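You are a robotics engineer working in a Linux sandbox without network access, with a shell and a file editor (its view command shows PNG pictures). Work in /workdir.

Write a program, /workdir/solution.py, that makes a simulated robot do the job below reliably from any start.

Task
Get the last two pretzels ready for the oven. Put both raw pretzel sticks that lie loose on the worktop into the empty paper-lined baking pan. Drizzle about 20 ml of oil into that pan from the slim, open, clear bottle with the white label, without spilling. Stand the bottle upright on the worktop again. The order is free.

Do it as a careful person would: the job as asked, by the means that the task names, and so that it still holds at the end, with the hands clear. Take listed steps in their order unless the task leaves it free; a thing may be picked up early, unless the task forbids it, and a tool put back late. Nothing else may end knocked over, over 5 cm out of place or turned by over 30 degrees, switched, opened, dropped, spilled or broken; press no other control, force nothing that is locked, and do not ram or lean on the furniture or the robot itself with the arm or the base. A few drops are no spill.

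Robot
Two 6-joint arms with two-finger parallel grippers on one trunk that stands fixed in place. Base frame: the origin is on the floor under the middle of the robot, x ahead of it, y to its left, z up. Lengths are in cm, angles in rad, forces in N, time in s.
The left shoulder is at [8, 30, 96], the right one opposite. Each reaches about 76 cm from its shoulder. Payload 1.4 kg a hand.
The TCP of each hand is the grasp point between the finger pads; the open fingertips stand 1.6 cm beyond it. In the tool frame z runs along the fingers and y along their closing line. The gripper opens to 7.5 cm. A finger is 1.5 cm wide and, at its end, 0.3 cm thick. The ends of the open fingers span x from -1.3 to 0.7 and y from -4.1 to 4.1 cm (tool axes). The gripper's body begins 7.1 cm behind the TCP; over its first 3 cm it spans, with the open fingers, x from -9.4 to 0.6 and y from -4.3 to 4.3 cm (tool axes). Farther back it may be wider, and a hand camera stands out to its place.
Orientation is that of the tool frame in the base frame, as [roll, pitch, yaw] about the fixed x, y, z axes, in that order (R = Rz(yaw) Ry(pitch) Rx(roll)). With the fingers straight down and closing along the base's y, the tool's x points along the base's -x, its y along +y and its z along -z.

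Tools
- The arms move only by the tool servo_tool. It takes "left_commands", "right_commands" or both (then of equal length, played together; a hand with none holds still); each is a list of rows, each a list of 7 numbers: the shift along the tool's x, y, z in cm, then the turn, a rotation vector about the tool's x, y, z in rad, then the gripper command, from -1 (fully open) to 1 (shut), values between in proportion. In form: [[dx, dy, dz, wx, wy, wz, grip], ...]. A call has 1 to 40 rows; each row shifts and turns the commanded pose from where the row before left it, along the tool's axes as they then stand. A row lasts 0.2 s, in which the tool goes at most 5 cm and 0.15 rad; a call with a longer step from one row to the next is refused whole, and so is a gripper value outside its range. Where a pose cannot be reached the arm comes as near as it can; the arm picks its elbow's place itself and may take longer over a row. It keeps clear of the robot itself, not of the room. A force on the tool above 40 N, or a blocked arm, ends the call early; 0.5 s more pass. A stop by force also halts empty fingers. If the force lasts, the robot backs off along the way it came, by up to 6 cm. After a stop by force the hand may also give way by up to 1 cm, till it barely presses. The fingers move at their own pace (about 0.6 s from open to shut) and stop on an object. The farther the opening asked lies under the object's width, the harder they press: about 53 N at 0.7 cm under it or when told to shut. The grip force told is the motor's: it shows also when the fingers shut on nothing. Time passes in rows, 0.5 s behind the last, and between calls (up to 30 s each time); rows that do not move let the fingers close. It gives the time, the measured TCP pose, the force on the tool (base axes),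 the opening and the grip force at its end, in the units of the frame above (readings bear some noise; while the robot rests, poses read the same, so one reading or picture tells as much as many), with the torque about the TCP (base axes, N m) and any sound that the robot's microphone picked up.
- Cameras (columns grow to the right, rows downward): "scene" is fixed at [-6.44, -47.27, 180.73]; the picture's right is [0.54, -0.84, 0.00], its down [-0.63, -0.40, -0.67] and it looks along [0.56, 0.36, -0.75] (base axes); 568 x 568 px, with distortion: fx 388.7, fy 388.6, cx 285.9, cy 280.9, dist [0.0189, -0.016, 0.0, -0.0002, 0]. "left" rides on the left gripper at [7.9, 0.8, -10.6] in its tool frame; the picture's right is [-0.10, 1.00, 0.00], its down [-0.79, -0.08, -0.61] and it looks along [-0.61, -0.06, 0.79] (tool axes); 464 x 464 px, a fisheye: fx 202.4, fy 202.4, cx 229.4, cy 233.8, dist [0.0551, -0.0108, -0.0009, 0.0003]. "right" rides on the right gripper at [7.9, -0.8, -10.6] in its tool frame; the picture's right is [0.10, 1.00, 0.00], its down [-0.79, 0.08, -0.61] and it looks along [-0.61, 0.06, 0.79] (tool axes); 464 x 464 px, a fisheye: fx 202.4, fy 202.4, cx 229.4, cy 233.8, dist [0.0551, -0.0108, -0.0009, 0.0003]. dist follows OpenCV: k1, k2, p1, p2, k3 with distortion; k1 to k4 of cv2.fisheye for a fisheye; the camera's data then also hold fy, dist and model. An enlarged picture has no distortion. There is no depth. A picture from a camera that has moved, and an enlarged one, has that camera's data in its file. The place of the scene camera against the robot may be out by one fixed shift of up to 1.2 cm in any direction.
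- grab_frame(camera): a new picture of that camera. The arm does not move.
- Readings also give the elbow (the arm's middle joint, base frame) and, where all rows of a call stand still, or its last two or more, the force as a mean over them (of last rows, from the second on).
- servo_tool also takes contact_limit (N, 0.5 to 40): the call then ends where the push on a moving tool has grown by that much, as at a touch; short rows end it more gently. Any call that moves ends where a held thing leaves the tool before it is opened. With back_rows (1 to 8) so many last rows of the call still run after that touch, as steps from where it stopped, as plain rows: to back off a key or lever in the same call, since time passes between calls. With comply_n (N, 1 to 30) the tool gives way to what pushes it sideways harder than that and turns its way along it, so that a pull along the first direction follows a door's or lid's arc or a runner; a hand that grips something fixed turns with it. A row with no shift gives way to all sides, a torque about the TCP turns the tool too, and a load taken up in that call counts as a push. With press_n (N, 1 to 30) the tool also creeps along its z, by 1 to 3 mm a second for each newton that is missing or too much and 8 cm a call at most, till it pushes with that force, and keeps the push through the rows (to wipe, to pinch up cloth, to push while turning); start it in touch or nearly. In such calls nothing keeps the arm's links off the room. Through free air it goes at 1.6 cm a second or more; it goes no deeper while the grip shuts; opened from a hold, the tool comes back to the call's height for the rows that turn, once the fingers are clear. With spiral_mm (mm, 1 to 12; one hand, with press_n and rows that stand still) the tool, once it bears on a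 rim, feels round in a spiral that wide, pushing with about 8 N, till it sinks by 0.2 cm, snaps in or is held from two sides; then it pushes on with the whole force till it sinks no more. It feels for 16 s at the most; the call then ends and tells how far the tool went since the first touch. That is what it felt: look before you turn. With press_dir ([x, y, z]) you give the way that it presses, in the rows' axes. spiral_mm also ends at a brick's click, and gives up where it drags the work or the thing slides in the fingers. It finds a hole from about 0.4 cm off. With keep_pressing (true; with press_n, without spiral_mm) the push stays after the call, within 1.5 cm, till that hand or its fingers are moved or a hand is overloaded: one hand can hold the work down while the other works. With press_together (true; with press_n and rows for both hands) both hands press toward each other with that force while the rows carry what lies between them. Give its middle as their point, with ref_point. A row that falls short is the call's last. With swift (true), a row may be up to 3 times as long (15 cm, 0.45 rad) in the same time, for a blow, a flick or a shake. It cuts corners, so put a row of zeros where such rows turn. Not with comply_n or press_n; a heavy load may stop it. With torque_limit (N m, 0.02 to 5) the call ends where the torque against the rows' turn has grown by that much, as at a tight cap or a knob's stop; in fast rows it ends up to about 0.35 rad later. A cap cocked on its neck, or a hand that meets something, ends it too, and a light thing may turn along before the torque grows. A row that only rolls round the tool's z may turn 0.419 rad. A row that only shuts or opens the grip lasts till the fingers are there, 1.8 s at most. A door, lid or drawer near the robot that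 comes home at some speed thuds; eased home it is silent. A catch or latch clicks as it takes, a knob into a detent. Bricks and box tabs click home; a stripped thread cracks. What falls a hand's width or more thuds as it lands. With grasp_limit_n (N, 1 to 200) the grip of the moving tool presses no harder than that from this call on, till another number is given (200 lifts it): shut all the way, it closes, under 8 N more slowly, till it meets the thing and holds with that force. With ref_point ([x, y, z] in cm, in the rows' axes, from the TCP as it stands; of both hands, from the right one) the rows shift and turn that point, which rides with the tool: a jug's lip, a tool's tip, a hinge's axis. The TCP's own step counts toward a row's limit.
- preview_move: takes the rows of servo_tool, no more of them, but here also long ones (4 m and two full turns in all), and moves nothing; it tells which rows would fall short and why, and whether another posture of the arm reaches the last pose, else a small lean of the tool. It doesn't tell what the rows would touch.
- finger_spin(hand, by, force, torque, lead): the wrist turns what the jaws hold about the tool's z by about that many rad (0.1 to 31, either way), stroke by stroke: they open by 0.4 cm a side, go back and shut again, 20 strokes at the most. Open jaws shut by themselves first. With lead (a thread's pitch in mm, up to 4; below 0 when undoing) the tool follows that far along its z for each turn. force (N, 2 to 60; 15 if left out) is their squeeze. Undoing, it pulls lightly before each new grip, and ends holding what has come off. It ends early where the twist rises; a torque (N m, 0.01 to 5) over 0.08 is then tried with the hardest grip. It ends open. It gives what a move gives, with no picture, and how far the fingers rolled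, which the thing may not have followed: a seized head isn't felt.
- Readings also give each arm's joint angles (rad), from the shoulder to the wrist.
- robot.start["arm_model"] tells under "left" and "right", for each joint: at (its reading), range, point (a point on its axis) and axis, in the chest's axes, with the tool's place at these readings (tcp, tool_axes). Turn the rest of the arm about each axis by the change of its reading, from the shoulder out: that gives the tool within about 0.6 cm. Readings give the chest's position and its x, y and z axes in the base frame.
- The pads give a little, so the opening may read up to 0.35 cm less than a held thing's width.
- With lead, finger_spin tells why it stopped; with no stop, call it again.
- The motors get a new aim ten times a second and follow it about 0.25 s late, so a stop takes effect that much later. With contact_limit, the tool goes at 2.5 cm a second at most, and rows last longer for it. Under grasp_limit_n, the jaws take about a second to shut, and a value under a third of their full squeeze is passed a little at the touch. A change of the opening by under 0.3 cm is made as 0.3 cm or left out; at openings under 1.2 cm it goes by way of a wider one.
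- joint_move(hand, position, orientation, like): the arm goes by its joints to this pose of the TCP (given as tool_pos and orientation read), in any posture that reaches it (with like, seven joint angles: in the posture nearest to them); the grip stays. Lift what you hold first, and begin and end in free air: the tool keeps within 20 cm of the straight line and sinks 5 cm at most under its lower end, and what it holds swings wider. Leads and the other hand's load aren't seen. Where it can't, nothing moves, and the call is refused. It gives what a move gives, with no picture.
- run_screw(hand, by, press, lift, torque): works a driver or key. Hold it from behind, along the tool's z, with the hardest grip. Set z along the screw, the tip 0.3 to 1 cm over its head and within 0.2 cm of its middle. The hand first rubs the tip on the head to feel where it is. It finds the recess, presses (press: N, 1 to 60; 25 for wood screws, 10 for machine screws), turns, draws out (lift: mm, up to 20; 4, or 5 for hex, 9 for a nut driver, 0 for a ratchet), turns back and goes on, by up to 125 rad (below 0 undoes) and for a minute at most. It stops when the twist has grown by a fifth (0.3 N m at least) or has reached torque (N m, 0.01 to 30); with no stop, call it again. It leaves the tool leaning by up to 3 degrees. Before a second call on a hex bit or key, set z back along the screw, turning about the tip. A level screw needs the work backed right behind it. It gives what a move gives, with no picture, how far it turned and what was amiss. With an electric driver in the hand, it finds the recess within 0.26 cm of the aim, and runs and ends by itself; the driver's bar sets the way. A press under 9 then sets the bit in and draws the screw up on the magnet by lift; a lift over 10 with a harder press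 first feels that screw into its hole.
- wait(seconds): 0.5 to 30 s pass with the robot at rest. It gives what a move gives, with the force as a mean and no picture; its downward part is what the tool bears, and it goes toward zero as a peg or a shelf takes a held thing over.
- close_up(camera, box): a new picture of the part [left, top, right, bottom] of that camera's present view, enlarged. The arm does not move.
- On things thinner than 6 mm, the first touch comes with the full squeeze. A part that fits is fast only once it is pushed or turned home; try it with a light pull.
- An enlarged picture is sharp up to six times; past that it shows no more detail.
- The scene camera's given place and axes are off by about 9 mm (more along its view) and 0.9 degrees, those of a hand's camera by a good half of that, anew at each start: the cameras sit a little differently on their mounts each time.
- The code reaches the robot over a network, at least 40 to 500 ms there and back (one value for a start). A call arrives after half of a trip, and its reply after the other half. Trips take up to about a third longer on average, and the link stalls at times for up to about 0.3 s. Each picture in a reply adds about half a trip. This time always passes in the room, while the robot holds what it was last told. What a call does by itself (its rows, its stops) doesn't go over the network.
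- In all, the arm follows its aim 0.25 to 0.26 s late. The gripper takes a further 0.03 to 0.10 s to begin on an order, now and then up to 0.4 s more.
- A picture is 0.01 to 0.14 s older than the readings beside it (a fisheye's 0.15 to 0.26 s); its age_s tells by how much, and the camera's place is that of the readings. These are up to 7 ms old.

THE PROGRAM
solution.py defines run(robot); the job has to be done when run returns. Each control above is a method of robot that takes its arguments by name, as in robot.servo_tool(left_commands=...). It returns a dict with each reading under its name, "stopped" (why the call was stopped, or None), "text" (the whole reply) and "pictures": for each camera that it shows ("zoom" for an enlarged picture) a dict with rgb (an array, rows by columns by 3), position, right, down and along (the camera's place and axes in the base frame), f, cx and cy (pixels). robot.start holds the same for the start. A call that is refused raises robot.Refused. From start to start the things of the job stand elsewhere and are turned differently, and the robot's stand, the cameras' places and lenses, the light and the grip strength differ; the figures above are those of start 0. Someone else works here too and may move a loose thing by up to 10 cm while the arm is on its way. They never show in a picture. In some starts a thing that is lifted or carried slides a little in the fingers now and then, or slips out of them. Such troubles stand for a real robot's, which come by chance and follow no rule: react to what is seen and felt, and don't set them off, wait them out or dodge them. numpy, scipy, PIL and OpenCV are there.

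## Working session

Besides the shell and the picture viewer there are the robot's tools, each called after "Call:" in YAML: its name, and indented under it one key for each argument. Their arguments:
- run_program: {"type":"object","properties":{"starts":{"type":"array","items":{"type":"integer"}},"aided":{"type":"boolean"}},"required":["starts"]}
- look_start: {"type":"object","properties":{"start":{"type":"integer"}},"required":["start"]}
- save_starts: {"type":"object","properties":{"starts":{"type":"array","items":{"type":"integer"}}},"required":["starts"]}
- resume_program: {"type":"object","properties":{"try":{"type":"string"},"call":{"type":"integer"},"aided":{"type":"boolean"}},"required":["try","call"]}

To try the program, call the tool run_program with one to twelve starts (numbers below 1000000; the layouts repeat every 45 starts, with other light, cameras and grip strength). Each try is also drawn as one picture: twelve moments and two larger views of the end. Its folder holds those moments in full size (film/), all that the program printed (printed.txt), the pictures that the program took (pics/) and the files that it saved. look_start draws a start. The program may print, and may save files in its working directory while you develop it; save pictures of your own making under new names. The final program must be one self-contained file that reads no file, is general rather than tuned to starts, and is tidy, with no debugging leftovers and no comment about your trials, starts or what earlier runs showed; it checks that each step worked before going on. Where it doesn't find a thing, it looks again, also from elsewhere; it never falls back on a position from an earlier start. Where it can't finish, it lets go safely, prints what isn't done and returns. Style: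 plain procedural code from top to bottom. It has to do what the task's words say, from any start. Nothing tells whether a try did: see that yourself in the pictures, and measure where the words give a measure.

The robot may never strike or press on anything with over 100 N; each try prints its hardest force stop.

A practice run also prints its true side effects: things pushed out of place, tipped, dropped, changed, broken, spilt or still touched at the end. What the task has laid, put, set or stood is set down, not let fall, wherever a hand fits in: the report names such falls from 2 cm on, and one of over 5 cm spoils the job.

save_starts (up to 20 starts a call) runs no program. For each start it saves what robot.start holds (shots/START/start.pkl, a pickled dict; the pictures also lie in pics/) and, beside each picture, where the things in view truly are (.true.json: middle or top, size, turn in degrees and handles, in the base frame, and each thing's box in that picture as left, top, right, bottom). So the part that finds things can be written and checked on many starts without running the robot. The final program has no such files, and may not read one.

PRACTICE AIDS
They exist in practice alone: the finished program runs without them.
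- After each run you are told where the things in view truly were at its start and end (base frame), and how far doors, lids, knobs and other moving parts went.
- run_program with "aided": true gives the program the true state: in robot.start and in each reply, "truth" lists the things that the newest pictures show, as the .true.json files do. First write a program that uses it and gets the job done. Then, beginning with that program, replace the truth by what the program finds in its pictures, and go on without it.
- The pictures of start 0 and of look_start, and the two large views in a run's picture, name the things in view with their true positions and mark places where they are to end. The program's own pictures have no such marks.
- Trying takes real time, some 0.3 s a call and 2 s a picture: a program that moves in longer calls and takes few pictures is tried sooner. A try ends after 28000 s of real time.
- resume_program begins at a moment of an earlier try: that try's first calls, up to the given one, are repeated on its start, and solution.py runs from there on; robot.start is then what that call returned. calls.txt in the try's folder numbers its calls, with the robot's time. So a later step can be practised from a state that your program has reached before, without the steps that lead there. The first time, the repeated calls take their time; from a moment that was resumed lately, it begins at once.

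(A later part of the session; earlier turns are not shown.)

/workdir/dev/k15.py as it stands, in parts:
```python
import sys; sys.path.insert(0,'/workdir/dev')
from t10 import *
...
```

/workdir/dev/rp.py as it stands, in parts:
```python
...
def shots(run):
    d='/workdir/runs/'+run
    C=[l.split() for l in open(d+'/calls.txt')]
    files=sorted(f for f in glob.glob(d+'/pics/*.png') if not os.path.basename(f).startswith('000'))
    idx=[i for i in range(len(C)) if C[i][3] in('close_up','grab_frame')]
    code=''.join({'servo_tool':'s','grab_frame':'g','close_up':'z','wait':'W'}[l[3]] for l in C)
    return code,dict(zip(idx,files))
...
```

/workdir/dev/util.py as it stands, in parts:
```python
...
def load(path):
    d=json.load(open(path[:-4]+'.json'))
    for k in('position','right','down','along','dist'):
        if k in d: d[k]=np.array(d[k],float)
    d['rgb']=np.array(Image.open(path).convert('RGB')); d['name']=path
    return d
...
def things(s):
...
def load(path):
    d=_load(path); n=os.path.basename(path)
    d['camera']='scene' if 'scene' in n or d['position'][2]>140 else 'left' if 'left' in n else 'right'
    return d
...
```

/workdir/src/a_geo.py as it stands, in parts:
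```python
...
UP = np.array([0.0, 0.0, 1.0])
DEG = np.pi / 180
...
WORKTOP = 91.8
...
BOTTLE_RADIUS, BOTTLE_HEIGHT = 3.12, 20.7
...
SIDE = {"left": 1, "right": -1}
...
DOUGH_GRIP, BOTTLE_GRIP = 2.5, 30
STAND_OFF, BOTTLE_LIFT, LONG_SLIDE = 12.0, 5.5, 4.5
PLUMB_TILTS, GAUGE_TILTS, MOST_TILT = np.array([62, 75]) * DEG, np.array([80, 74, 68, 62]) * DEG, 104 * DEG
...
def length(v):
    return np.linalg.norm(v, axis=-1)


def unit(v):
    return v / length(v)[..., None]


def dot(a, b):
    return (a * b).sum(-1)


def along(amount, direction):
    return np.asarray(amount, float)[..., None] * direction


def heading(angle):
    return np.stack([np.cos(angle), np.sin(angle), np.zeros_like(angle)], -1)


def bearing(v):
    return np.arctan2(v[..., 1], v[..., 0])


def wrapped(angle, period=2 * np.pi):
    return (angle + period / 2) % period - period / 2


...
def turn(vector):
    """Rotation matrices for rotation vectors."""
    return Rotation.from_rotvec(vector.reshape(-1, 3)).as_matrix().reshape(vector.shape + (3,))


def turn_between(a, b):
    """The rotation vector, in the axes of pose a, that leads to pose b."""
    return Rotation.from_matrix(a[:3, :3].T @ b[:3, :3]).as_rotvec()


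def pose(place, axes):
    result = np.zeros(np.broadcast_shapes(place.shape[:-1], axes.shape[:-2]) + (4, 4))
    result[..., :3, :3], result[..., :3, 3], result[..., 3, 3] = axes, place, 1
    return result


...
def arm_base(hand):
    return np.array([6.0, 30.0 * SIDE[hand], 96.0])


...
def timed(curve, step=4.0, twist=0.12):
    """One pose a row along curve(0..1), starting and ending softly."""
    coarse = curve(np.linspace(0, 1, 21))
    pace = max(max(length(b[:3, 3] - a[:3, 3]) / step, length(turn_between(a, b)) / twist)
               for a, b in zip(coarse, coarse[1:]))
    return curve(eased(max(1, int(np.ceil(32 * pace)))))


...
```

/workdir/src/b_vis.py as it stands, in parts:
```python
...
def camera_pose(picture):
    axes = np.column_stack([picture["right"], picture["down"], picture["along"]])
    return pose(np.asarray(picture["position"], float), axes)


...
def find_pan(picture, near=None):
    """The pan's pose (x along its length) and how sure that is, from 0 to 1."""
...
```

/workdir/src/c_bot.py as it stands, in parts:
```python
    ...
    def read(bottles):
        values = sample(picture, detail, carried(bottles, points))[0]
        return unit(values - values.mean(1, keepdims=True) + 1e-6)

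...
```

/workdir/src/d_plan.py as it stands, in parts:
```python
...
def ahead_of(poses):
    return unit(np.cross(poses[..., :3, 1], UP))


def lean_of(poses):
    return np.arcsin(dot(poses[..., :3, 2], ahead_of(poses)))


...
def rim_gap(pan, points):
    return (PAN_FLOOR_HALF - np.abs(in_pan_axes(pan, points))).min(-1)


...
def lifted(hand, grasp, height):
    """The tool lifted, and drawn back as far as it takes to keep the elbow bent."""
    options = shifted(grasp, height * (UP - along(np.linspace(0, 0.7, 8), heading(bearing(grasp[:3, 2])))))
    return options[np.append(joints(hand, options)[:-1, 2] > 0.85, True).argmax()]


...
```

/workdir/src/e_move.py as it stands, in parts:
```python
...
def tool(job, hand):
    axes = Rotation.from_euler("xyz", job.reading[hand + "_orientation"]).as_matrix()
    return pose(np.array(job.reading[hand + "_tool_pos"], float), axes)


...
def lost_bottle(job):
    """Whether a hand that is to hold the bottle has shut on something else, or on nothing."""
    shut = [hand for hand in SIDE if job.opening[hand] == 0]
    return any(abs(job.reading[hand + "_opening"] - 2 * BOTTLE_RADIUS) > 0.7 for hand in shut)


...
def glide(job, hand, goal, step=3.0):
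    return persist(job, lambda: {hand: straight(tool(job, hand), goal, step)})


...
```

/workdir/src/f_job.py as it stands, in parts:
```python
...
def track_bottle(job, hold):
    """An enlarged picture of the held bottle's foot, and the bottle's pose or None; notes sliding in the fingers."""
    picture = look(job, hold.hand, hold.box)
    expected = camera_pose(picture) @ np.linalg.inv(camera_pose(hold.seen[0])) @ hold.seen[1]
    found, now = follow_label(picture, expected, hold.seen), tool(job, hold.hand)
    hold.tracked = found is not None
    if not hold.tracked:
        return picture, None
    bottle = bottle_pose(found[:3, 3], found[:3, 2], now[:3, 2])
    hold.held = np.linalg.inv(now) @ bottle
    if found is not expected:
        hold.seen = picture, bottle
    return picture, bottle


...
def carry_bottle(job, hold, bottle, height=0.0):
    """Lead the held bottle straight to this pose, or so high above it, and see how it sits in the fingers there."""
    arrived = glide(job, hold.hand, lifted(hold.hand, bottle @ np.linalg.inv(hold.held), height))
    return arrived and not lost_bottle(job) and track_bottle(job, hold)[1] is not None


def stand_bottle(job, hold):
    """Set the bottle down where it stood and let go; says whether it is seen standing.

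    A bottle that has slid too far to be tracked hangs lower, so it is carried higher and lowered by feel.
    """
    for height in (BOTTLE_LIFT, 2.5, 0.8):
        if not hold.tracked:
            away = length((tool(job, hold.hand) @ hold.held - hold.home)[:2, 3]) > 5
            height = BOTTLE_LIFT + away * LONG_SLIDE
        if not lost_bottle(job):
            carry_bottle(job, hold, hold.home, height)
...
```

View /tmp/m.png

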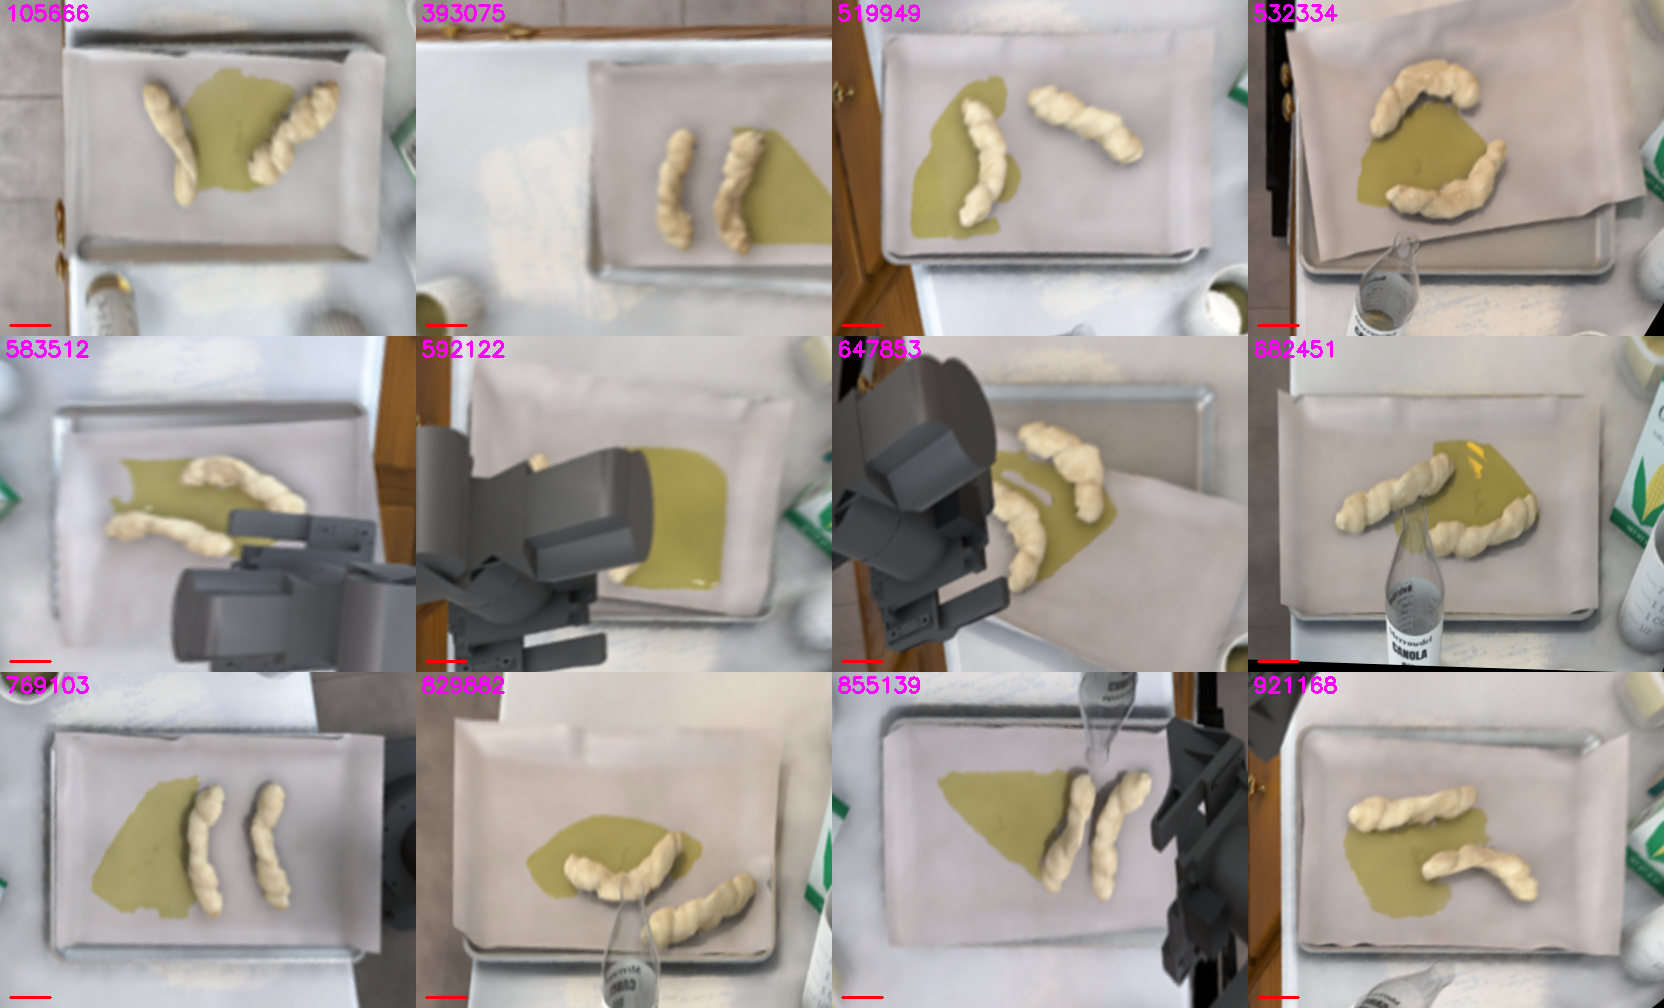

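View /workdir/runs/047_start647853/film.png

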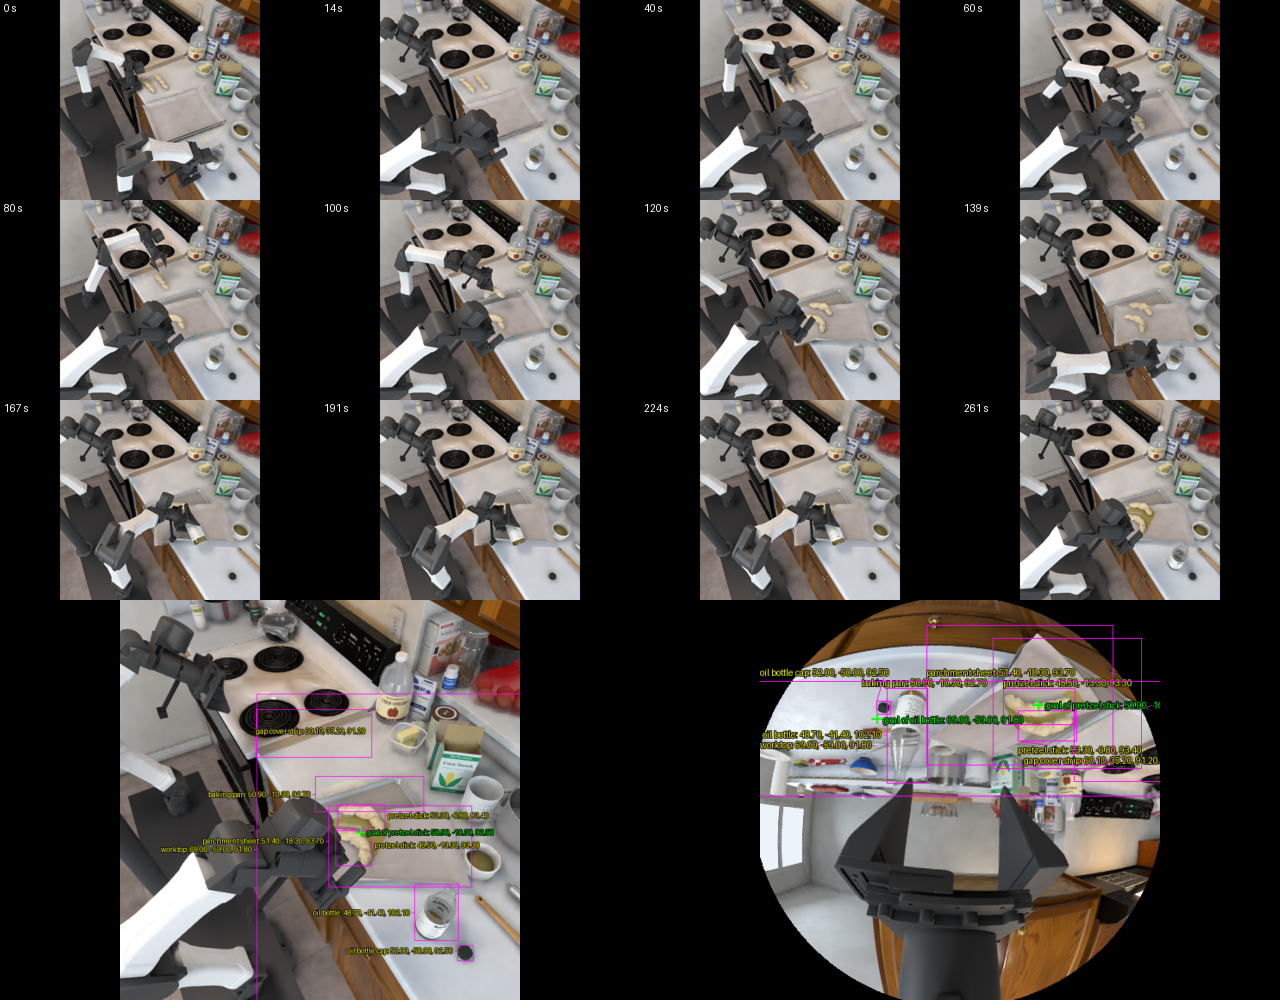

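```bash
cd /workdir; grep -n -A16 "^def timed\|^def straight\|^def blend\|^def between" src/*.py | cut -d- -f3- | cut -c1-140 | head -70; grep -n -A32 "^def follow_label" src/*.py | cut -d- -f3- | cut -c1-140; cat dev/pb.py | head -50
```

```text
src/a_geo.py:206:def timed(curve, step=4.0, twist=0.12):
    """One pose a row along curve(0..1), starting and ending softly."""
    coarse = curve(np.linspace(0, 1, 21))
    pace = max(max(length(b[:3, 3] - a[:3, 3]) / step, length(turn_between(a, b)) / twist)
               for a, b in zip(coarse, coarse[1:]))
    return curve(eased(max(1, int(np.ceil(32 * pace)))))


src/a_geo.py:214:def straight(a, b, step=4.0):
    shift, twist = b[:3, 3] - a[:3, 3], turn_between(a, b)
    return timed(lambda s: pose(a[:3, 3] + along(s, shift), a[:3, :3] @ turn(along(s, twist))), step)


def swung(hand, a, b):
    """The way from a to b on which all joints turn evenly."""
    first, last = joints(hand, a), joints(hand, b)
    if np.isnan(first + last).any():
        return straight(a, b)
    return timed(lambda s: skeleton(hand, first + along(s, last - first))[3])


def lookout(hand, azimuth):
    """A high, drawn-in pose from which the hand camera overlooks the worktop."""
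    return pose(arm_base(hand) + 22 * heading(azimuth) + 23.5 * UP, pointing(azimuth, 40 * DEG))


src/b_vis.py:81:def straight_edges(picture):
    """The rays to both ends of each straight edge in a fisheye picture, apart from those of the gripper."""
    grey = cv2.cvtColor(np.sqrt(picture["rgb"] * 255.0).astype(np.uint8), cv2.COLOR_RGB2GRAY)
    ends = cv2.createLineSegmentDetector().detect(grey)[0]
    ends = np.reshape([] if ends is None else ends, (-1, 2, 2)) - [picture["cx"], picture["cy"]]
    flat, angles = ends / [picture["f"], picture["fy"]], np.linspace(0, 1.3, 300)
    angle = np.interp(length(flat), angles * np.polyval([*picture["dist"][::-1], 1], angles ** 2), angles)
    rays = np.dstack([along(np.sin(angle), unit(flat)), np.cos(angle)])
    middle = rays.mean(1)
    keep = (length(rays[:, 0] - rays[:, 1]) > 0.05) & (middle[:, 2] > 0.48)
    keep &= (middle[:, 1] < -0.15) | (np.abs(middle[:, 0]) > 0.62)
    return rays[keep] @ camera_pose(picture)[:3, :3].T


def plumb_line(pictures):
    """The true vertical as a hand's camera sees it, from the room's square edges; and how much edge backs it."""
    a, b = np.moveaxis(np.concatenate([straight_edges(picture) for picture in pictures]), 1, 0)
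src/c_bot.py:135:def follow_label(picture, bottle, earlier):
    """The bottle's pose, put right if it has slid in the fingers since the earlier picture and pose; None if lost."""
    pivot, spread = pose(3.5 * UP, np.eye(3)), np.array([0.5, 0.5, 0.06, 0.1])

    def moved(g):
        slide = pose(np.insert(g[:, :2], 1, 0, axis=1), turn(np.insert(g[:, 2:], 0, 0, axis=1)))
        return bottle @ pivot @ slide @ np.linalg.inv(pivot)

    def likeness(blur):
        read, wanted = label_reader(picture, blur), label_reader(earlier[0], blur)(earlier[1][None])[0]
        return lambda g: read(moved(g)) @ wanted - 0.005 * dot(g / spread, g / spread)

    fine = likeness(1.2)
    if fine(np.zeros((1, 4)))[0] > 0.75:
        return bottle
    middling, found = likeness(3), []
    for blur in (4, 7, 11):
        guess, _ = search(likeness(blur), np.zeros(4), spread, 5, 300)
        guess, _ = search(middling, guess, 0.35 * spread, 5, 150)
        found.append(search(fine, guess, 0.1 * spread, 6, 120))
    guess, match = max(found, key=lambda fit: fit[1])
    return moved(guess[None])[0] if match > 0.55 else None


def on_worktop(picture, foot):
    """The place on the worktop that has this point's bearing and distance from the camera."""
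    eye = picture["position"]
    reach = np.sqrt(max(length(foot - eye) ** 2 - (eye[2] - WORKTOP) ** 2, 0))
    return np.append(eye[:2], WORKTOP) + reach * heading(bearing(foot - eye))


def mount_error(picture, gripper):
    """Where the fully open fingers appear against where they are, in tool axes, and the match."""
from lg import *
# scene pictures of the stick phase, rectified round the true pan, with the TCP at each release
def tcp(p):
    s=SIDE[p['camera']]; C=camera_pose(p)
    R=np.column_stack([unit(np.array(a)) for a in ([-0.10*s,1,0],[-0.79,-0.08*s,-0.61],[-0.61,-0.06*s,0.79])])
    return C@np.linalg.inv(pose(np.array([7.9,0.8*s,-10.6]),R))
ims=[]
for run in sys.argv[1:]:
    d='/workdir/runs/'+run; s=int(run.split('start')[1]); T=things(s%45); pan=T['baking pan']
    P=pose(np.array([*pan['centre'][:2],WORKTOP]),turn(UP*(pan['yaw']+90)*DEG))
    fs=sorted(f for f in glob.glob(d+'/pics/*.png') if 'zoom' not in f)
    sc=[i for i,f in enumerate(fs) if 'scene' in f and i>2 and 'left' in fs[i-1] and 'right' in fs[i-2]]
    for n,i in enumerate(sc[:3]):
        p=load(fs[i]); u,v=np.meshgrid(np.arange(-26,26,.125),np.arange(-21,21,.125)); g=carried(P,np.dstack([u,-v,0*u+1.5]).reshape(-1,3)).reshape(u.shape+(3,))
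        o=sample(p,p['rgb'],g)[0]; cv2.putText(o,'%d %s'%(s,os.path.basename(fs[i])[:3]),(5,20),0,.7,(255,0,255),2)
        if n:
            t=tcp(load(fs[i-4])); a=in_pan_axes(P,t[:3,3]); b=in_pan_axes(P,t[:3,3]+6*ahead_of(t))
            px=lambda a:(int((a[0]+26)*8),int((21-a[1])*8))
            cv2.arrowedLine(o,px(a),px(b),(255,0,0),2)
            print(s,os.path.basename(fs[i-4]),a,'z%.1f lean%.0f cant%.0f'%(t[2,3]-WORKTOP,lean_of(t)/DEG,np.arcsin(t[2,1])/DEG))
        ims.append(o)
put(ims,3)
```

```bash
cd /workdir; sed -n 120,214p src/f_job.py; cat dev/ph.py | head -40; cat dev/pg.py | head -40
```

```text
    picture = look(job, hand)
    found = sight_bottle(job, picture, place)
    if found:
        job.bottle = on_worktop(picture, found[0])
    return found is not None


def locate_bottle(job, pictures):
    """Seek the bottle where it last stood, then wherever the hands' pictures suggest; says whether it is found."""
    if job.bottle is not None and face_bottle(job, job.bottle):
        return True
    found = [(match, on_worktop(picture, foot)) for picture in pictures[:2] for foot, _, match in find_bottles(picture)]
    places = [place for _, place in sorted(found, key=lambda pair: -pair[0]) if within_reach(place, 18)]
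    return any(face_bottle(job, place) for place in places[:3])


# ---------------------------------------------------------------- the sticks

def spot_stick(job, picture, place, within):
    """The loose stick that lies nearest to the place, or None."""
    sticks = [dough for dough in find_dough(picture)
              if is_loose_stick(job.pan, dough) and length(dough.middle - place) < within]
    return min(sticks, key=lambda stick: length(stick.middle - place) + stick.odd / 2, default=None)


def line_up(job, hand, stick, kept):
    """Bring the open fingers close over the stick; gives it, its picture and the poses to take and lay it; or None."""
    for _ in range(5):
        plan = plan_transfer(hand, pinches(hand, stick, job.pan, job.bottle), job.laid + kept, job.pan, job.bottle)
        if plan is None or not travel(job, {hand: raised(hand, plan[0], job.pan, job.bottle)}):
            return None
        take, lay = plan
        near = np.clip(WORKTOP + 14 - carried(take, [[7.9, 0, -10.6]])[0, 2], 4, 10)
        for allowed in (3.0, 2.0):
            picture = look(job, hand)
            seen = spot_stick(job, picture, stick.middle, 16)
            if seen is None:
                return None
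            twist = wrapped(seen.angle - stick.angle, np.pi)
            miss = length(seen.middle - stick.middle) + 5 * abs(twist)
            take = pose(seen.middle, turn(twist * UP)) @ shifted(take, -stick.middle)
            stick = seen
            if miss > allowed or not fits(hand, take, job.pan, job.bottle, 0.05):
                break
            if allowed < 3:
                return stick, picture, take, lay
            over = backed(take, near)
            job.opening[hand] = ASTRIDE
            if not glide(job, hand, over if fits(hand, over, slack=0.05) else raised(hand, take, job.pan, job.bottle)):
                return None
    return None


def feel_worktop(job, hand, take, start, rows):
    """How much higher than expected the fingertips meet the worktop, by the arm's readings."""
    take = backed(take, abs(take[2, 1]) * (job.opening[hand] - BESIDE) / 2)
    if not glide(job, hand, backed(take, start)):
        return np.inf
    touch_down(job, hand, 2, rows, (take - backed(take, 1))[:3, 3])
    return tool(job, hand)[2, 3] - take[2, 3]


def pick_stick(job, hand, stick, picture, take):
    """Set the fingertips on the worktop astride the stick and pinch it gently; gives the arm's sag, or None.

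    Leaning fingers on a sagging arm meet the stick beyond the aim, so the aim is drawn back by that much.
    """
    glide(job, hand, backed(take, 3.5))
    sag = feel_worktop(job, hand, take, 2.2, 14)
    if sag > 2.6:
        return None
    seen = spot_stick(job, dict(picture, position=picture["position"] - sag * UP), stick.middle, 5) or stick
    overshoot = 0.75 * np.clip(sag, 0, 1) * np.sin(lean_of(take)) * ahead_of(take)
    take = shifted(take, seen.middle - stick.middle + sag * UP - overshoot)
    glide(job, hand, backed(take, 1.2))
    job.opening[hand] = BESIDE
    sag += feel_worktop(job, hand, take, 0.8, 9)
    if sag > 2.6:
        return None
    job.opening[hand] = PINCHED
    for _ in range(2):
        if follow(job, {hand: [shifted(tool(job, hand), 0.1 * UP)] * 9}, grasp_limit_n=DOUGH_GRIP):
            break
    return sag if job.reading[hand + "_opening"] > PINCHED + 0.5 else None


def ferry(job, hand, low):
    """Carry the sagging stick in one move, high over the paper's edge, till it is ready to be laid at this pose."""
    def paths():
        now = tool(job, hand)
        first, last = (raised(hand, place, job.pan, job.bottle, CARRY_HEIGHT) for place in (now, laying(low)))
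        return {hand: np.concatenate([straight(now, first), plan_route(hand, first, last, job.pan, job.bottle)])}

    return persist(job, paths)

from rp import *
import re
run=sys.argv[1]; code,F=shots(run); pan=things(int(run.split('start')[1])%45)['baking pan']
Pn=pose(np.array([*pan['centre'][:2],WORKTOP]),turn(UP*(pan['yaw']+90)*DEG)); ims=[]
for m in re.finditer('ggg',code):
    o=[]
    for i in range(m.start(),m.end()):
        p=load(F[i]); q,sure=find_pan(p,Pn); u,v=in_pan_axes(Pn,q[:3,3])
        o.append('%s(%.1f,%.1f,%.0f|%.2f)'%(os.path.basename(F[i])[:5],u,v,wrapped(bearing(q[:3,0])-bearing(Pn[:3,0]),np.pi)/DEG,sure))
    print(m.start(),*o,flush=True)
from rp import *
def tcp(p):
    s=SIDE[p['camera']]; C=camera_pose(p)
    R=np.column_stack([unit(np.array(a)) for a in ([-0.10*s,1,0],[-0.79,-0.08*s,-0.61],[-0.61,-0.06*s,0.79])])
    return C@np.linalg.inv(pose(np.array([7.9,0.8*s,-10.6]),R))
ims=[]
for run in sys.argv[1:]:
    code,F=shots(run); T=things(int(run.split('start')[1])%45); g=code.index('gzszszszszsssss')
    cam=os.path.basename(F[g])[4:-4]; near=np.array([*T['oil bottle']['centre'][:2],WORKTOP])
    z0=code.rindex('z',0,g); g0=code.rindex('g',0,z0)
    foot,axis,_=find_bottles(P(F[g0],cam),near)[0]; foot,axis,m=fit_bottle(P(F[z0],cam),foot,axis,(0.3,0.12,0.05))
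    pic=P(F[g+1],cam)
    foot,axis,match=max((fit_bottle(pic,foot,axis,gaps,(1,0,1.5,0),lean) for gaps,lean in (((0.1,0.04),0.02),((0.6,0.25,0.1,0.04),0.06))),key=lambda f:f[2])
    t=tcp(P(F[g],cam)); home=bottle_pose(foot,axis,t[:3,2]); held=np.linalg.inv(t)@home
    print(run,cam,'tcp',t[:3,3],'joints',joints(cam,t).round(2).tolist(),'foot',foot,axis.round(2).tolist(),'match %.2f'%match,'held',held[:3,3])
    pan=T['baking pan']; Pn=pose(np.array([*pan['centre'][:2],WORKTOP]),turn(UP*(pan['yaw']+90)*DEG))
    print(' spout',plan_spout(cam,held,Pn,[]))
    seen=(pic,home); ims.append(pic['rgb'])
    for i in (g+3,g+5,g+7,g+9):
        p=P(F[i],cam); exp=camera_pose(p)@np.linalg.inv(camera_pose(seen[0]))@seen[1]; b=follow_label(p,exp,seen)
        print('  ',p['position'],exp[:3,3],None if b is None else (np.linalg.inv(exp)@b)[:3,3]); ims.append(p['rgb'])
        if b is not None and b is not exp: seen=p,b
    print(open('/workdir/runs/'+run+'/calls.txt').read().split('\n')[g-1:g+10])
put(ims,5,size=280)
```

```bash
cd /workdir; python3 - <<'E'
import re
def sub(f,a,b):
    s=open(f).read(); assert s.count(a)==1,(f,a,s.count(a)); open(f,'w').write(s.replace(a,b))
sub('src/a_geo.py','''def straight(a, b, step=4.0):
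    shift, twist = b[:3, 3] - a[:3, 3], turn_between(a, b)
    return timed(lambda s: pose(a[:3, 3] + along(s, shift), a[:3, :3] @ turn(along(s, twist))), step)
''','''def partway(a, b, shares):
    return pose(a[:3, 3] + along(shares, (b - a)[:3, 3]), a[:3, :3] @ turn(along(shares, turn_between(a, b))))


def straight(a, b, step=4.0):
    return timed(lambda shares: partway(a, b, shares), step)
''')
sub('src/a_geo.py','STAND_OFF, BOTTLE_LIFT, LONG_SLIDE = 12.0, 5.5, 4.5','STAND_OFF, BOTTLE_LIFT, LONG_SLIDE, SHORT_LEG = 12.0, 5.5, 4.5, 3.5')
sub('src/f_job.py','''    """Lead the held bottle straight to this pose, or so high above it, and see how it sits in the fingers there."""
    arrived = glide(job, hold.hand, lifted(hold.hand, bottle @ np.linalg.inv(hold.held), height))
    return arrived and not lost_bottle(job) and track_bottle(job, hold)[1] is not None
''','''    """Lead the held bottle straight to this pose, or so high above it, and see how it sits in the fingers there.

    Near the pan it goes in short legs, so that a slide is seen before its foot can shove the pan or the paper.
    """
    start = tool(job, hold.hand) @ hold.held
    goal = lifted(hold.hand, bottle @ np.linalg.inv(hold.held), height) @ hold.held
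    count = int(length((goal - start)[:2, 3]) / SHORT_LEG) + 1 if hold.tracked else 1
    legs = partway(start, goal, np.arange(1, count + 1) / count)
    near = rim_gap(job.pan, legs[:-1, :3, 3]) > -BOTTLE_RADIUS - 2 * SHORT_LEG
    for leg in legs[np.append(near, True)]:
        arrived = glide(job, hold.hand, leg @ np.linalg.inv(hold.held))
        if not arrived or lost_bottle(job) or track_bottle(job, hold)[1] is None:
            return False
    return True
''')
sub('src/f_job.py','''        if not hold.tracked:
            away = length((tool(job, hold.hand) @ hold.held - hold.home)[:2, 3]) > 5
            height = BOTTLE_LIFT + away * LONG_SLIDE
        if not lost_bottle(job):
''','''        now = tool(job, hold.hand)
        offset = (now @ hold.held - hold.home)[:3, 3]
        away = length(offset[:2]) > 5
        if away or not hold.tracked:
            height = BOTTLE_LIFT
        if away and not hold.tracked:
            height += LONG_SLIDE
            glide(job, hold.hand, lifted(hold.hand, now, max(0, height - offset[2])))
        if not lost_bottle(job):
''')
E
cat mk.sh; cat dev/sticksonly.py; grep -n -A14 "^def loose_sticks\|^def survey" src/f_job.py | cut -c1-150
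```

```text
#!/bin/bash
cd /workdir
if [ "$1" = final ]; then cat src/*.py > solution.py; else cat src/*.py dev/wrap.py $1 > solution.py; fi
python3 -m py_compile solution.py && wc -l solution.py

def pour_oil(job): job.poured, job.bottle_seen = 20, True
49:def survey(job, view):
50-    """Pictures from both lookouts and from the scene camera; notes whether they show the pan."""
51-    travel(job, {hand: facing_pan(job, hand, offset) for hand, offset in zip(SIDE, VIEWS[view % len(VIEWS)])})
52-    pictures = [look(job, camera) for camera in ("right", "left", "scene")]
53-    for picture in pictures[:2]:
54-        hand = picture["camera"]
55-        if hand not in job.mount:
56-            shift, match = mount_error(picture, tool(job, hand))
57-            if match > 0.55:
58-                job.mount[hand] = shift
59-    job.settled = (job.settled and watch_pan(job, pictures)) or settle_pan(job, pictures)
60-    return pictures
61-
62-
63-def check_pan(job, hand):
--
82:def loose_sticks(job, pictures):
83-    """The sticks that are yet to be laid, the likeliest first; what is seen in the pan corrects the count."""
84-    views = [find_dough(picture) for picture in pictures]
85-    inside = [[dough for dough in view if lies_in(job.pan, dough)] for view in views]
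86-    pairs = [view for view in inside if sum(dough.odd < 6 for dough in view) > 1]
87-    area = sum(dough.area for dough in inside[-1])
88-    count = min(2 if pairs else np.digitize(area, (20, 70)), job.tries)
89-    if count > len(job.laid):
90-        points = np.concatenate([dough.points for dough in (pairs or inside)[-1]])
91-        job.laid = [SimpleNamespace(points=points)] * count
92-    views = [[dough for dough in view if is_loose_stick(job.pan, dough)] for view in views]
93-    outside = max(sum(stick.odd < 3 for stick in views[-1]), area < 55 and not pairs)
94-    del job.laid[max(0, 2 - outside):]
95-
96-    def doubt(stick):
```

```bash
cd /workdir/dev; nproc; cat > /tmp/q2.py <<'E'
import sys; sys.path.insert(0,'/workdir/dev')
from rp import *
import re
def tcp(p):
    s=SIDE[p['camera']]; C=camera_pose(p)
    R=np.column_stack([unit(np.array(a)) for a in ([-0.10*s,1,0],[-0.79,-0.08*s,-0.61],[-0.61,-0.06*s,0.79])])
    return C@np.linalg.inv(pose(np.array([7.9,0.8*s,-10.6]),R))
run=sys.argv[1]; code,F=shots(run); pan=things(int(run.split('start')[1])%45)['baking pan']
Pn=pose(np.array([*pan['centre'][:2],WORKTOP]),turn(UP*(pan['yaw']+90)*DEG))
ms=[m for m in re.finditer('ggg',code)][:4]
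prev=None; keys=sorted(F)
for m in ms:
    p=load(F[m.start()+2]); q,sure=find_pan(p,Pn if prev is None else prev)
    if prev is not None:
        k=keys.index(m.start())
        if code[keys[k-1]]=='g' and code[keys[k-2]]=='g' and 'scene' not in F[keys[k-2]] and code[m.start()-4:m.start()]=='gsgs':
            t=tcp(load(F[keys[k-2]])); a=ahead_of(t); side=np.cross(UP,a); d=(q-prev)[:3,3]
            out=heading(bearing(t[:3,3]-arm_base(load(F[keys[k-2]])['camera'])))
            print(run[4:],os.path.basename(F[keys[k-2]])[4:5],'lean%4.0f cant%4.0f'%(lean_of(t)/DEG,np.arcsin(dot(t[:3,2],side))/DEG),'shove along%5.1f side%5.1f turn%4.0f sure %.2f'%(d@a,d@side,wrapped(bearing(q[:3,0])-bearing(prev[:3,0]),np.pi)/DEG,sure),'rel pan %3.0f'%(wrapped(bearing(a)-bearing(Pn[:3,0]),np.pi)/DEG),flush=True)
    prev=q
E
(ls ../runs | grep -E '^04[67]_' | xargs -P 4 -n 1 python3 /tmp/q2.py 2>&1 | sort -s -k1,1 | tail -60)
```

```text
2
start105666 l lean  51 cant  20 shove along  0.2 side -0.6 turn  -1 sure 0.14 rel pan -67
start105666 r lean  47 cant -24 shove along  0.6 side  1.6 turn  -0 sure 0.14 rel pan  46
start169349 r lean  41 cant  -1 shove along -1.9 side  1.1 turn   0 sure 0.47 rel pan  14
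start169349 r lean  36 cant   4 shove along  0.6 side  0.1 turn  -1 sure 0.44 rel pan  -1
start249640 l lean  17 cant  17 shove along  1.8 side -0.4 turn  -0 sure 0.16 rel pan  89
start249640 l lean  46 cant   8 shove along -4.3 side  2.3 turn   4 sure 0.16 rel pan -46
start393075 r lean  39 cant   2 shove along -1.8 side  0.2 turn   4 sure 0.51 rel pan -89
start393075 r lean  39 cant  -2 shove along  0.5 side -0.9 turn  -0 sure 0.52 rel pan  90
start429424 l lean  47 cant  11 shove along  0.2 side -0.0 turn  -1 sure 0.63 rel pan -58
start429424 l lean  49 cant  14 shove along  0.1 side  0.1 turn  -0 sure 0.65 rel pan -56
start519949 l lean  42 cant   0 shove along  0.0 side -0.1 turn   0 sure 0.57 rel pan -29
start519949 l lean  14 cant  14 shove along  0.3 side -0.2 turn   1 sure 0.56 rel pan -88
start532334 l lean  40 cant -28 shove along  1.2 side  2.3 turn   7 sure 0.43 rel pan  -1
start532334 r lean  44 cant   0 shove along -1.1 side  0.3 turn   2 sure 0.38 rel pan  15
start550768 l lean  44 cant   4 shove along -1.2 side -1.3 turn  -0 sure 0.36 rel pan -40
start550768 l lean  18 cant  16 shove along  0.1 side -0.0 turn   0 sure 0.34 rel pan -85
start583512 r lean  35 cant   0 shove along -1.9 side  2.3 turn  -3 sure 0.17 rel pan -15
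start583512 r lean  44 cant   5 shove along -2.2 side  1.0 turn   8 sure 0.12 rel pan -13
start592122 l lean  40 cant  26 shove along -2.9 side  0.9 turn  -7 sure 0.26 rel pan -73
start592122 l lean  38 cant  20 shove along  0.6 side -0.0 turn   0 sure 0.27 rel pan -72
start622085 r lean  40 cant  -3 shove along  2.9 side  1.0 turn  -2 sure 0.57 rel pan  15
start622085 r lean  51 cant  -7 shove along -3.3 side -0.1 turn  -1 sure 0.54 rel pan  13
start625411 l lean  17 cant  14 shove along -1.5 side  3.9 turn  -3 sure 0.00 rel pan  90
start625411 l lean  47 cant  -2 shove along -0.2 side  0.3 turn   2 sure 0.00 rel pan -33
start627212 l lean  17 cant  17 shove along -1.0 side -4.8 turn  -0 sure 0.28 rel pan -87
start627212 l lean  47 cant   8 shove along -0.0 side  0.1 turn  -0 sure 0.00 rel pan -41
start647853 l lean  45 cant   2 shove along  2.4 side  1.1 turn  -6 sure 0.49 rel pan -43
start647853 l lean  50 cant  -1 shove along  2.8 side -2.0 turn -20 sure 0.36 rel pan -29
start682451 r lean  43 cant  -3 shove along -0.3 side  1.6 turn  -2 sure 0.45 rel pan  15
start682451 r lean  35 cant  -7 shove along -0.3 side -0.5 turn  -0 sure 0.44 rel pan  31
start769103 r lean   1 cant  14 shove along  1.0 side -0.5 turn  -1 sure 0.64 rel pan -89
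start769103 r lean   1 cant  10 shove along -0.1 side -0.4 turn   0 sure 0.65 rel pan -89
start829882 r lean  36 cant  -2 shove along -1.3 side  0.1 turn  -1 sure 0.30 rel pan  12
start829882 r lean  44 cant -16 shove along -0.4 side -0.3 turn   0 sure 0.21 rel pan  24
start855139 l lean   6 cant  17 shove along -1.0 side -1.1 turn   4 sure 0.41 rel pan  74
start855139 l lean   6 cant  12 shove along  0.3 side  0.3 turn  -1 sure 0.35 rel pan  74
start90093 r lean  43 cant   1 shove along -2.8 side  0.8 turn  -6 sure 0.59 rel pan  14
start90093 r lean  48 cant  -3 shove along  0.6 side  0.3 turn   2 sure 0.55 rel pan  12
start911551 l lean  19 cant  16 shove along  0.2 side -1.1 turn  -1 sure 0.31 rel pan -72
start911551 l lean  43 cant  13 shove along -0.1 side  0.3 turn  -0 sure 0.29 rel pan -41
start921168 r lean  48 cant   3 shove along  0.1 side -0.4 turn  -2 sure 0.69 rel pan   0
start921168 r lean  40 cant  -1 shove along  0.2 side -0.1 turn   0 sure 0.77 rel pan  14
start940702 l lean  32 cant   5 shove along -0.1 side -1.6 turn  -0 sure 0.21 rel pan -59
start940702 l lean  49 cant   3 shove along  2.1 side  2.2 turn  -0 sure 0.00 rel pan -44
start941416 l lean  32 cant   8 shove along -4.0 side  1.9 turn  -3 sure 0.39 rel pan -57
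start941416 l lean  49 cant  -2 shove along  0.6 side -1.3 turn   0 sure 0.41 rel pan -29
```

```bash
cd /workdir; ./mk.sh final; sed -n 1,48p src/f_job.py; sed -n 62,80p src/f_job.py; sed -n 1,80p src/b_vis.py
```

```text
1658 solution.py
# ---------------------------------------------------------------- looking the worktop over

def same_pan(a, b, within):
    twist = wrapped(bearing(a[:3, 0]) - bearing(b[:3, 0]), np.pi)
    return length(a[:3, 3] - b[:3, 3]) < within and abs(twist) < 0.25


def agreed_pan(sightings):
    """The mean pose of the sightings that back each other best, or None."""
    groups = [[(pan, sure) for pan, sure in sightings if sure > 0 and same_pan(pan, first, 9)]
              for first, _ in sightings]
    group = max(groups, key=lambda members: sum(sure for _, sure in members))
    if sum(sure for _, sure in group) < 0.4:
        return None
    pans, weights = np.array([pan for pan, _ in group]), np.array([sure for _, sure in group]) ** 2
    yaw = bearing(weights @ heading(2 * bearing(pans[:, :3, 0]))) / 2
    return pose(np.average(pans[:, :3, 3], axis=0, weights=weights), turn(yaw * UP))


def watch_pan(job, pictures):
    """Follow the pan, and what lies in it, with new pictures; says whether they show it.

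    A small shift seen after a stick has been laid is taken for the paper's, not the pan's.
    """
    sightings = [find_pan(picture, job.pan) for picture in pictures]
    pan = agreed_pan(sightings)
    if pan is None:
        return False
    if not same_pan(pan, job.pan, 4.5):
        job.laid = [SimpleNamespace(points=stick.points + (pan - job.pan)[:3, 3]) for stick in job.laid]
        job.pan = pan
    elif not job.laid:
        job.pan = agreed_pan(sightings + [(job.pan, 0.6)])
    return True


def settle_pan(job, pictures):
    """Find the pan afresh, and align the scene camera with what all cameras agree on."""
    sightings = [find_pan(picture) for picture in pictures]
    job.pan = agreed_pan(sightings)
    pan, sure = sightings[-1]
    if job.pan is not None and sure > 0.25 and same_pan(pan, job.pan, 9):
        shift = (pan - job.pan)[:3, 3]
        job.mount["scene"] = job.mount.get("scene", 0) + shift
        pictures[-1]["position"] = pictures[-1]["position"] - shift
    return job.pan is not None



def check_pan(job, hand):
    """Follow the pan if it has been moved while this hand is busy; one picture will do if it has not."""
    pictures = []
    for camera in (other(hand), "scene", hand):
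        pictures.append(look(job, camera))
        pan, sure = find_pan(pictures[-1], job.pan)
        if sure > 0.2 and same_pan(pan, job.pan, 3.5):
            return
    watch_pan(job, pictures)


def lies_in(pan, dough):
    return np.percentile(rim_gap(pan, dough.points), 10) > -2.5


def is_loose_stick(pan, dough):
    return dough.odd < 7.5 and within_reach(dough.middle) and rim_gap(pan, dough.middle) < 3 and not lies_in(pan, dough)

# ---------------------------------------------------------------- pictures

def camera_pose(picture):
    axes = np.column_stack([picture["right"], picture["down"], picture["along"]])
    return pose(np.asarray(picture["position"], float), axes)


def project(picture, points):
    """Pixels of base frame points, and whether they fall within the picture."""
    camera = camera_pose(picture)
    x, y, z = np.moveaxis((points - camera[:3, 3]) @ camera[:3, :3], -1, 0)
    k = picture.get("dist")
    if picture.get("model") == "fisheye":
        radius = np.hypot(x, y) + 1e-9
        angle = np.arctan2(radius, z)
        scale = angle * np.polyval([k[3], k[2], k[1], k[0], 1], angle ** 2) / radius
        x, y, seen = x * scale, y * scale, angle < 1.03
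    else:
        x, y = x / np.maximum(z, 1e-3), y / np.maximum(z, 1e-3)
        square = x * x + y * y
        seen = (z > 0) & (square < 2)
        if k is not None:
            scale = np.polyval([k[4], k[1], k[0], 1], np.minimum(square, 2))
            x, y = x * scale, y * scale
    pixels = np.stack([picture["f"] * x + picture["cx"], picture.get("fy", picture["f"]) * y + picture["cy"]], -1)
    return pixels, seen & (pixels > 1).all(-1) & (pixels < np.array(picture["rgb"].shape[1::-1]) - 2).all(-1)


def sample(picture, image, points):
    """The image's values at a table of base frame points, and whether they are in view."""
    pixels, seen = project(picture, points)
    return cv2.remap(image, np.clip(pixels, -1, 4000).astype(np.float32), None, cv2.INTER_LINEAR), seen


def log_colours(picture, blur, erase=0):
    """Log colours, so that differences don't depend on the light; dark print up to erase px is removed."""
    image = np.log(picture["rgb"].astype(np.float32) + 12)
    if erase > 1:
        image = cv2.morphologyEx(image, cv2.MORPH_CLOSE, disc(erase))
    return cv2.GaussianBlur(image, (0, 0), blur)


def disc(size):
    return cv2.getStructuringElement(cv2.MORPH_ELLIPSE, (int(size) | 1,) * 2)


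def yellow(colours):
    return (colours[..., 0] + colours[..., 1]) / 2 - colours[..., 2]


def pink(colours):
    """Sets the paper apart from the worktop, in warm light as in cold."""
    return colours[..., 0] - 1.6 * colours[..., 1] + 0.6 * colours[..., 2]


def ground_grid(height, cell):
    x, y = np.meshgrid(np.arange(15, 95, cell), np.arange(-85, 85, cell), indexing="ij")
    return np.dstack([x, y, np.full_like(x, height)])


def worktop_white(picture, image):
    """The log colour of the pale surfaces around the robot."""
    colours, seen = sample(picture, image, ground_grid(WORKTOP, 2.0)[5:-8])
    colours = colours[seen] if seen.sum() > 20 else image.reshape(-1, 3)
    return np.median(colours[colours[:, 2] >= np.percentile(colours[:, 2], 65)], axis=0)


def search(score, mean, spread, rounds=8, count=300):
    """Climb to the best score by drawing ever closer around the best guesses."""
    random = np.random.default_rng(0)
    mean, cover = np.array(mean, float), np.diag(np.square(spread))
    for _ in range(rounds):
        guesses = random.multivariate_normal(mean, cover, count)
        guesses[0] = mean
        best = guesses[np.argsort(-score(guesses))[:count // 10]]
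        cover = 0.25 * cover + 0.375 * ((best - mean).T @ (best - mean) / len(best) + np.cov(best.T))
        mean = best.mean(0)
    return mean, float(score(mean[None])[0])
```

Call:
run_program:
  starts: [393075]

```text
start 393075: the program ran to its end; ended at 276 s after 188 calls; force stops 0; side effects: none; picture: runs/048_start393075/film.png
truly, at the start (base frame, cm): pretzel stick middle [49.2, 5.9, 92.8]; baking pan middle [58.0, -24.7, 92.7], turned 0.0 degrees; pretzel stick middle [58.7, 3.7, 92.9]; oil bottle middle [56.6, -57.0, 102.1], turned 109.0 degrees; worktop top [74.0, -74.0, 91.8], turned -90.0 degrees; parchment sheet middle [57.4, -24.1, 92.7], its own corners [[44.1, -44.4, 94.0], [70.9, -44.1, 93.9], [70.8, -4.0, 94.0], [44.0, -4.0, 94.6]], 99% lying open; gap cover strip middle [65.1, 20.2, 91.2], turned -90.0 degrees; cutlery drawer middle [62.5, -52.2, 77.0], slid to 0.0 (shut 0.0, open 40.0); utensil drawer middle [62.4, -4.4, 77.0], slid to 0.0 (shut 0.0, open 40.0); oven door middle [39.9, 59.6, 57.2], turned to -0.0 degrees (shut 0.0, open 88.0); oil bottle cap middle [57.0, -65.0, 92.5], turned -90.0 degrees
truly, at the end (base frame, cm): pretzel stick middle [60.5, -32.1, 93.3]; baking pan middle [58.0, -24.7, 92.7], turned 0.0 degrees; pretzel stick middle [58.8, -18.4, 93.5]; oil bottle middle [57.7, -57.5, 102.1], turned 115.0 degrees; worktop top [74.0, -74.0, 91.8], turned -90.0 degrees; parchment sheet middle [55.1, -23.4, 93.2], its own corners [[38.6, -41.1, 95.7], [65.1, -44.6, 94.7], [71.7, -6.5, 94.7], [45.5, -1.2, 95.2]], 97% lying open
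truly, parts that move: cutlery drawer slides from 0 (shut) to 400 (open) mm: 0 at the start, 0 to 0 on the way, 0 at the end; utensil drawer slides from 0 (shut) to 400 (open) mm: 0 at the start, 0 to 0 on the way, 0 at the end; oven door turns from 0 (shut) to 88 (open) degrees: -0 at the start, -0 to -0 on the way, -0 at the end; baking soda box flap turns from 0 (shut) to 170 (open) degrees: 84 at the start, 84 to 84 on the way, 84 at the end; right front burner knob turns from 0 (shut) to 290 (open) degrees: 0 at the start, 0 to 0 on the way, 0 at the end; corn starch box flap turns from 0 (shut) to 170 (open) degrees: 100 at the start, 100 to 100 on the way, 100 at the end
Sticks laid in the pan: 2. Oil poured: 21.2 ml.
```

```bash
cd /workdir; cp solution.py dev/solution_v048.py; python3 dev/unused.py; python3 - <<'E'
import random,os
tried={int(d.split('start')[1].split('_')[0]) for d in os.listdir('runs') if 'start' in d and d.split('start')[1].split('_')[0].isdigit()}
r=random.SystemRandom(); out=[]
while len(out)<14:
    s=r.randrange(1000,1000000)
    if s not in tried and s%45!=17 and s%45 not in [o%45 for o in out]: out.append(s)
print(out,[o%45 for o in out])
E
cd dev; python3 -c "
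from rp import *
print(shots('048_start393075')[0][100:])"; ls -l --time-style=full-iso ../runs/048_start393075/pics | sed -n '2p;$p' | cut -c30-
```

```text
unused top ['run']
dups []
long []
[214977, 155973, 500115, 142034, 774071, 662636, 947993, 576460, 98661, 879673, 780342, 448061, 253469, 788623] [12, 3, 30, 14, 26, 11, 23, 10, 21, 13, 42, 41, 29, 43]
zszszszgsgsgsWzsWzsWzsWzgssWzgssWzgssWzgssWzgssWzgggssWzgggssWzsszszszszszszszszsssssgzs
72 1970-01-01 00:00:00.000000000 +0000 000_left.json
44 1970-01-01 00:00:00.000000000 +0000 217_zoom.png
```

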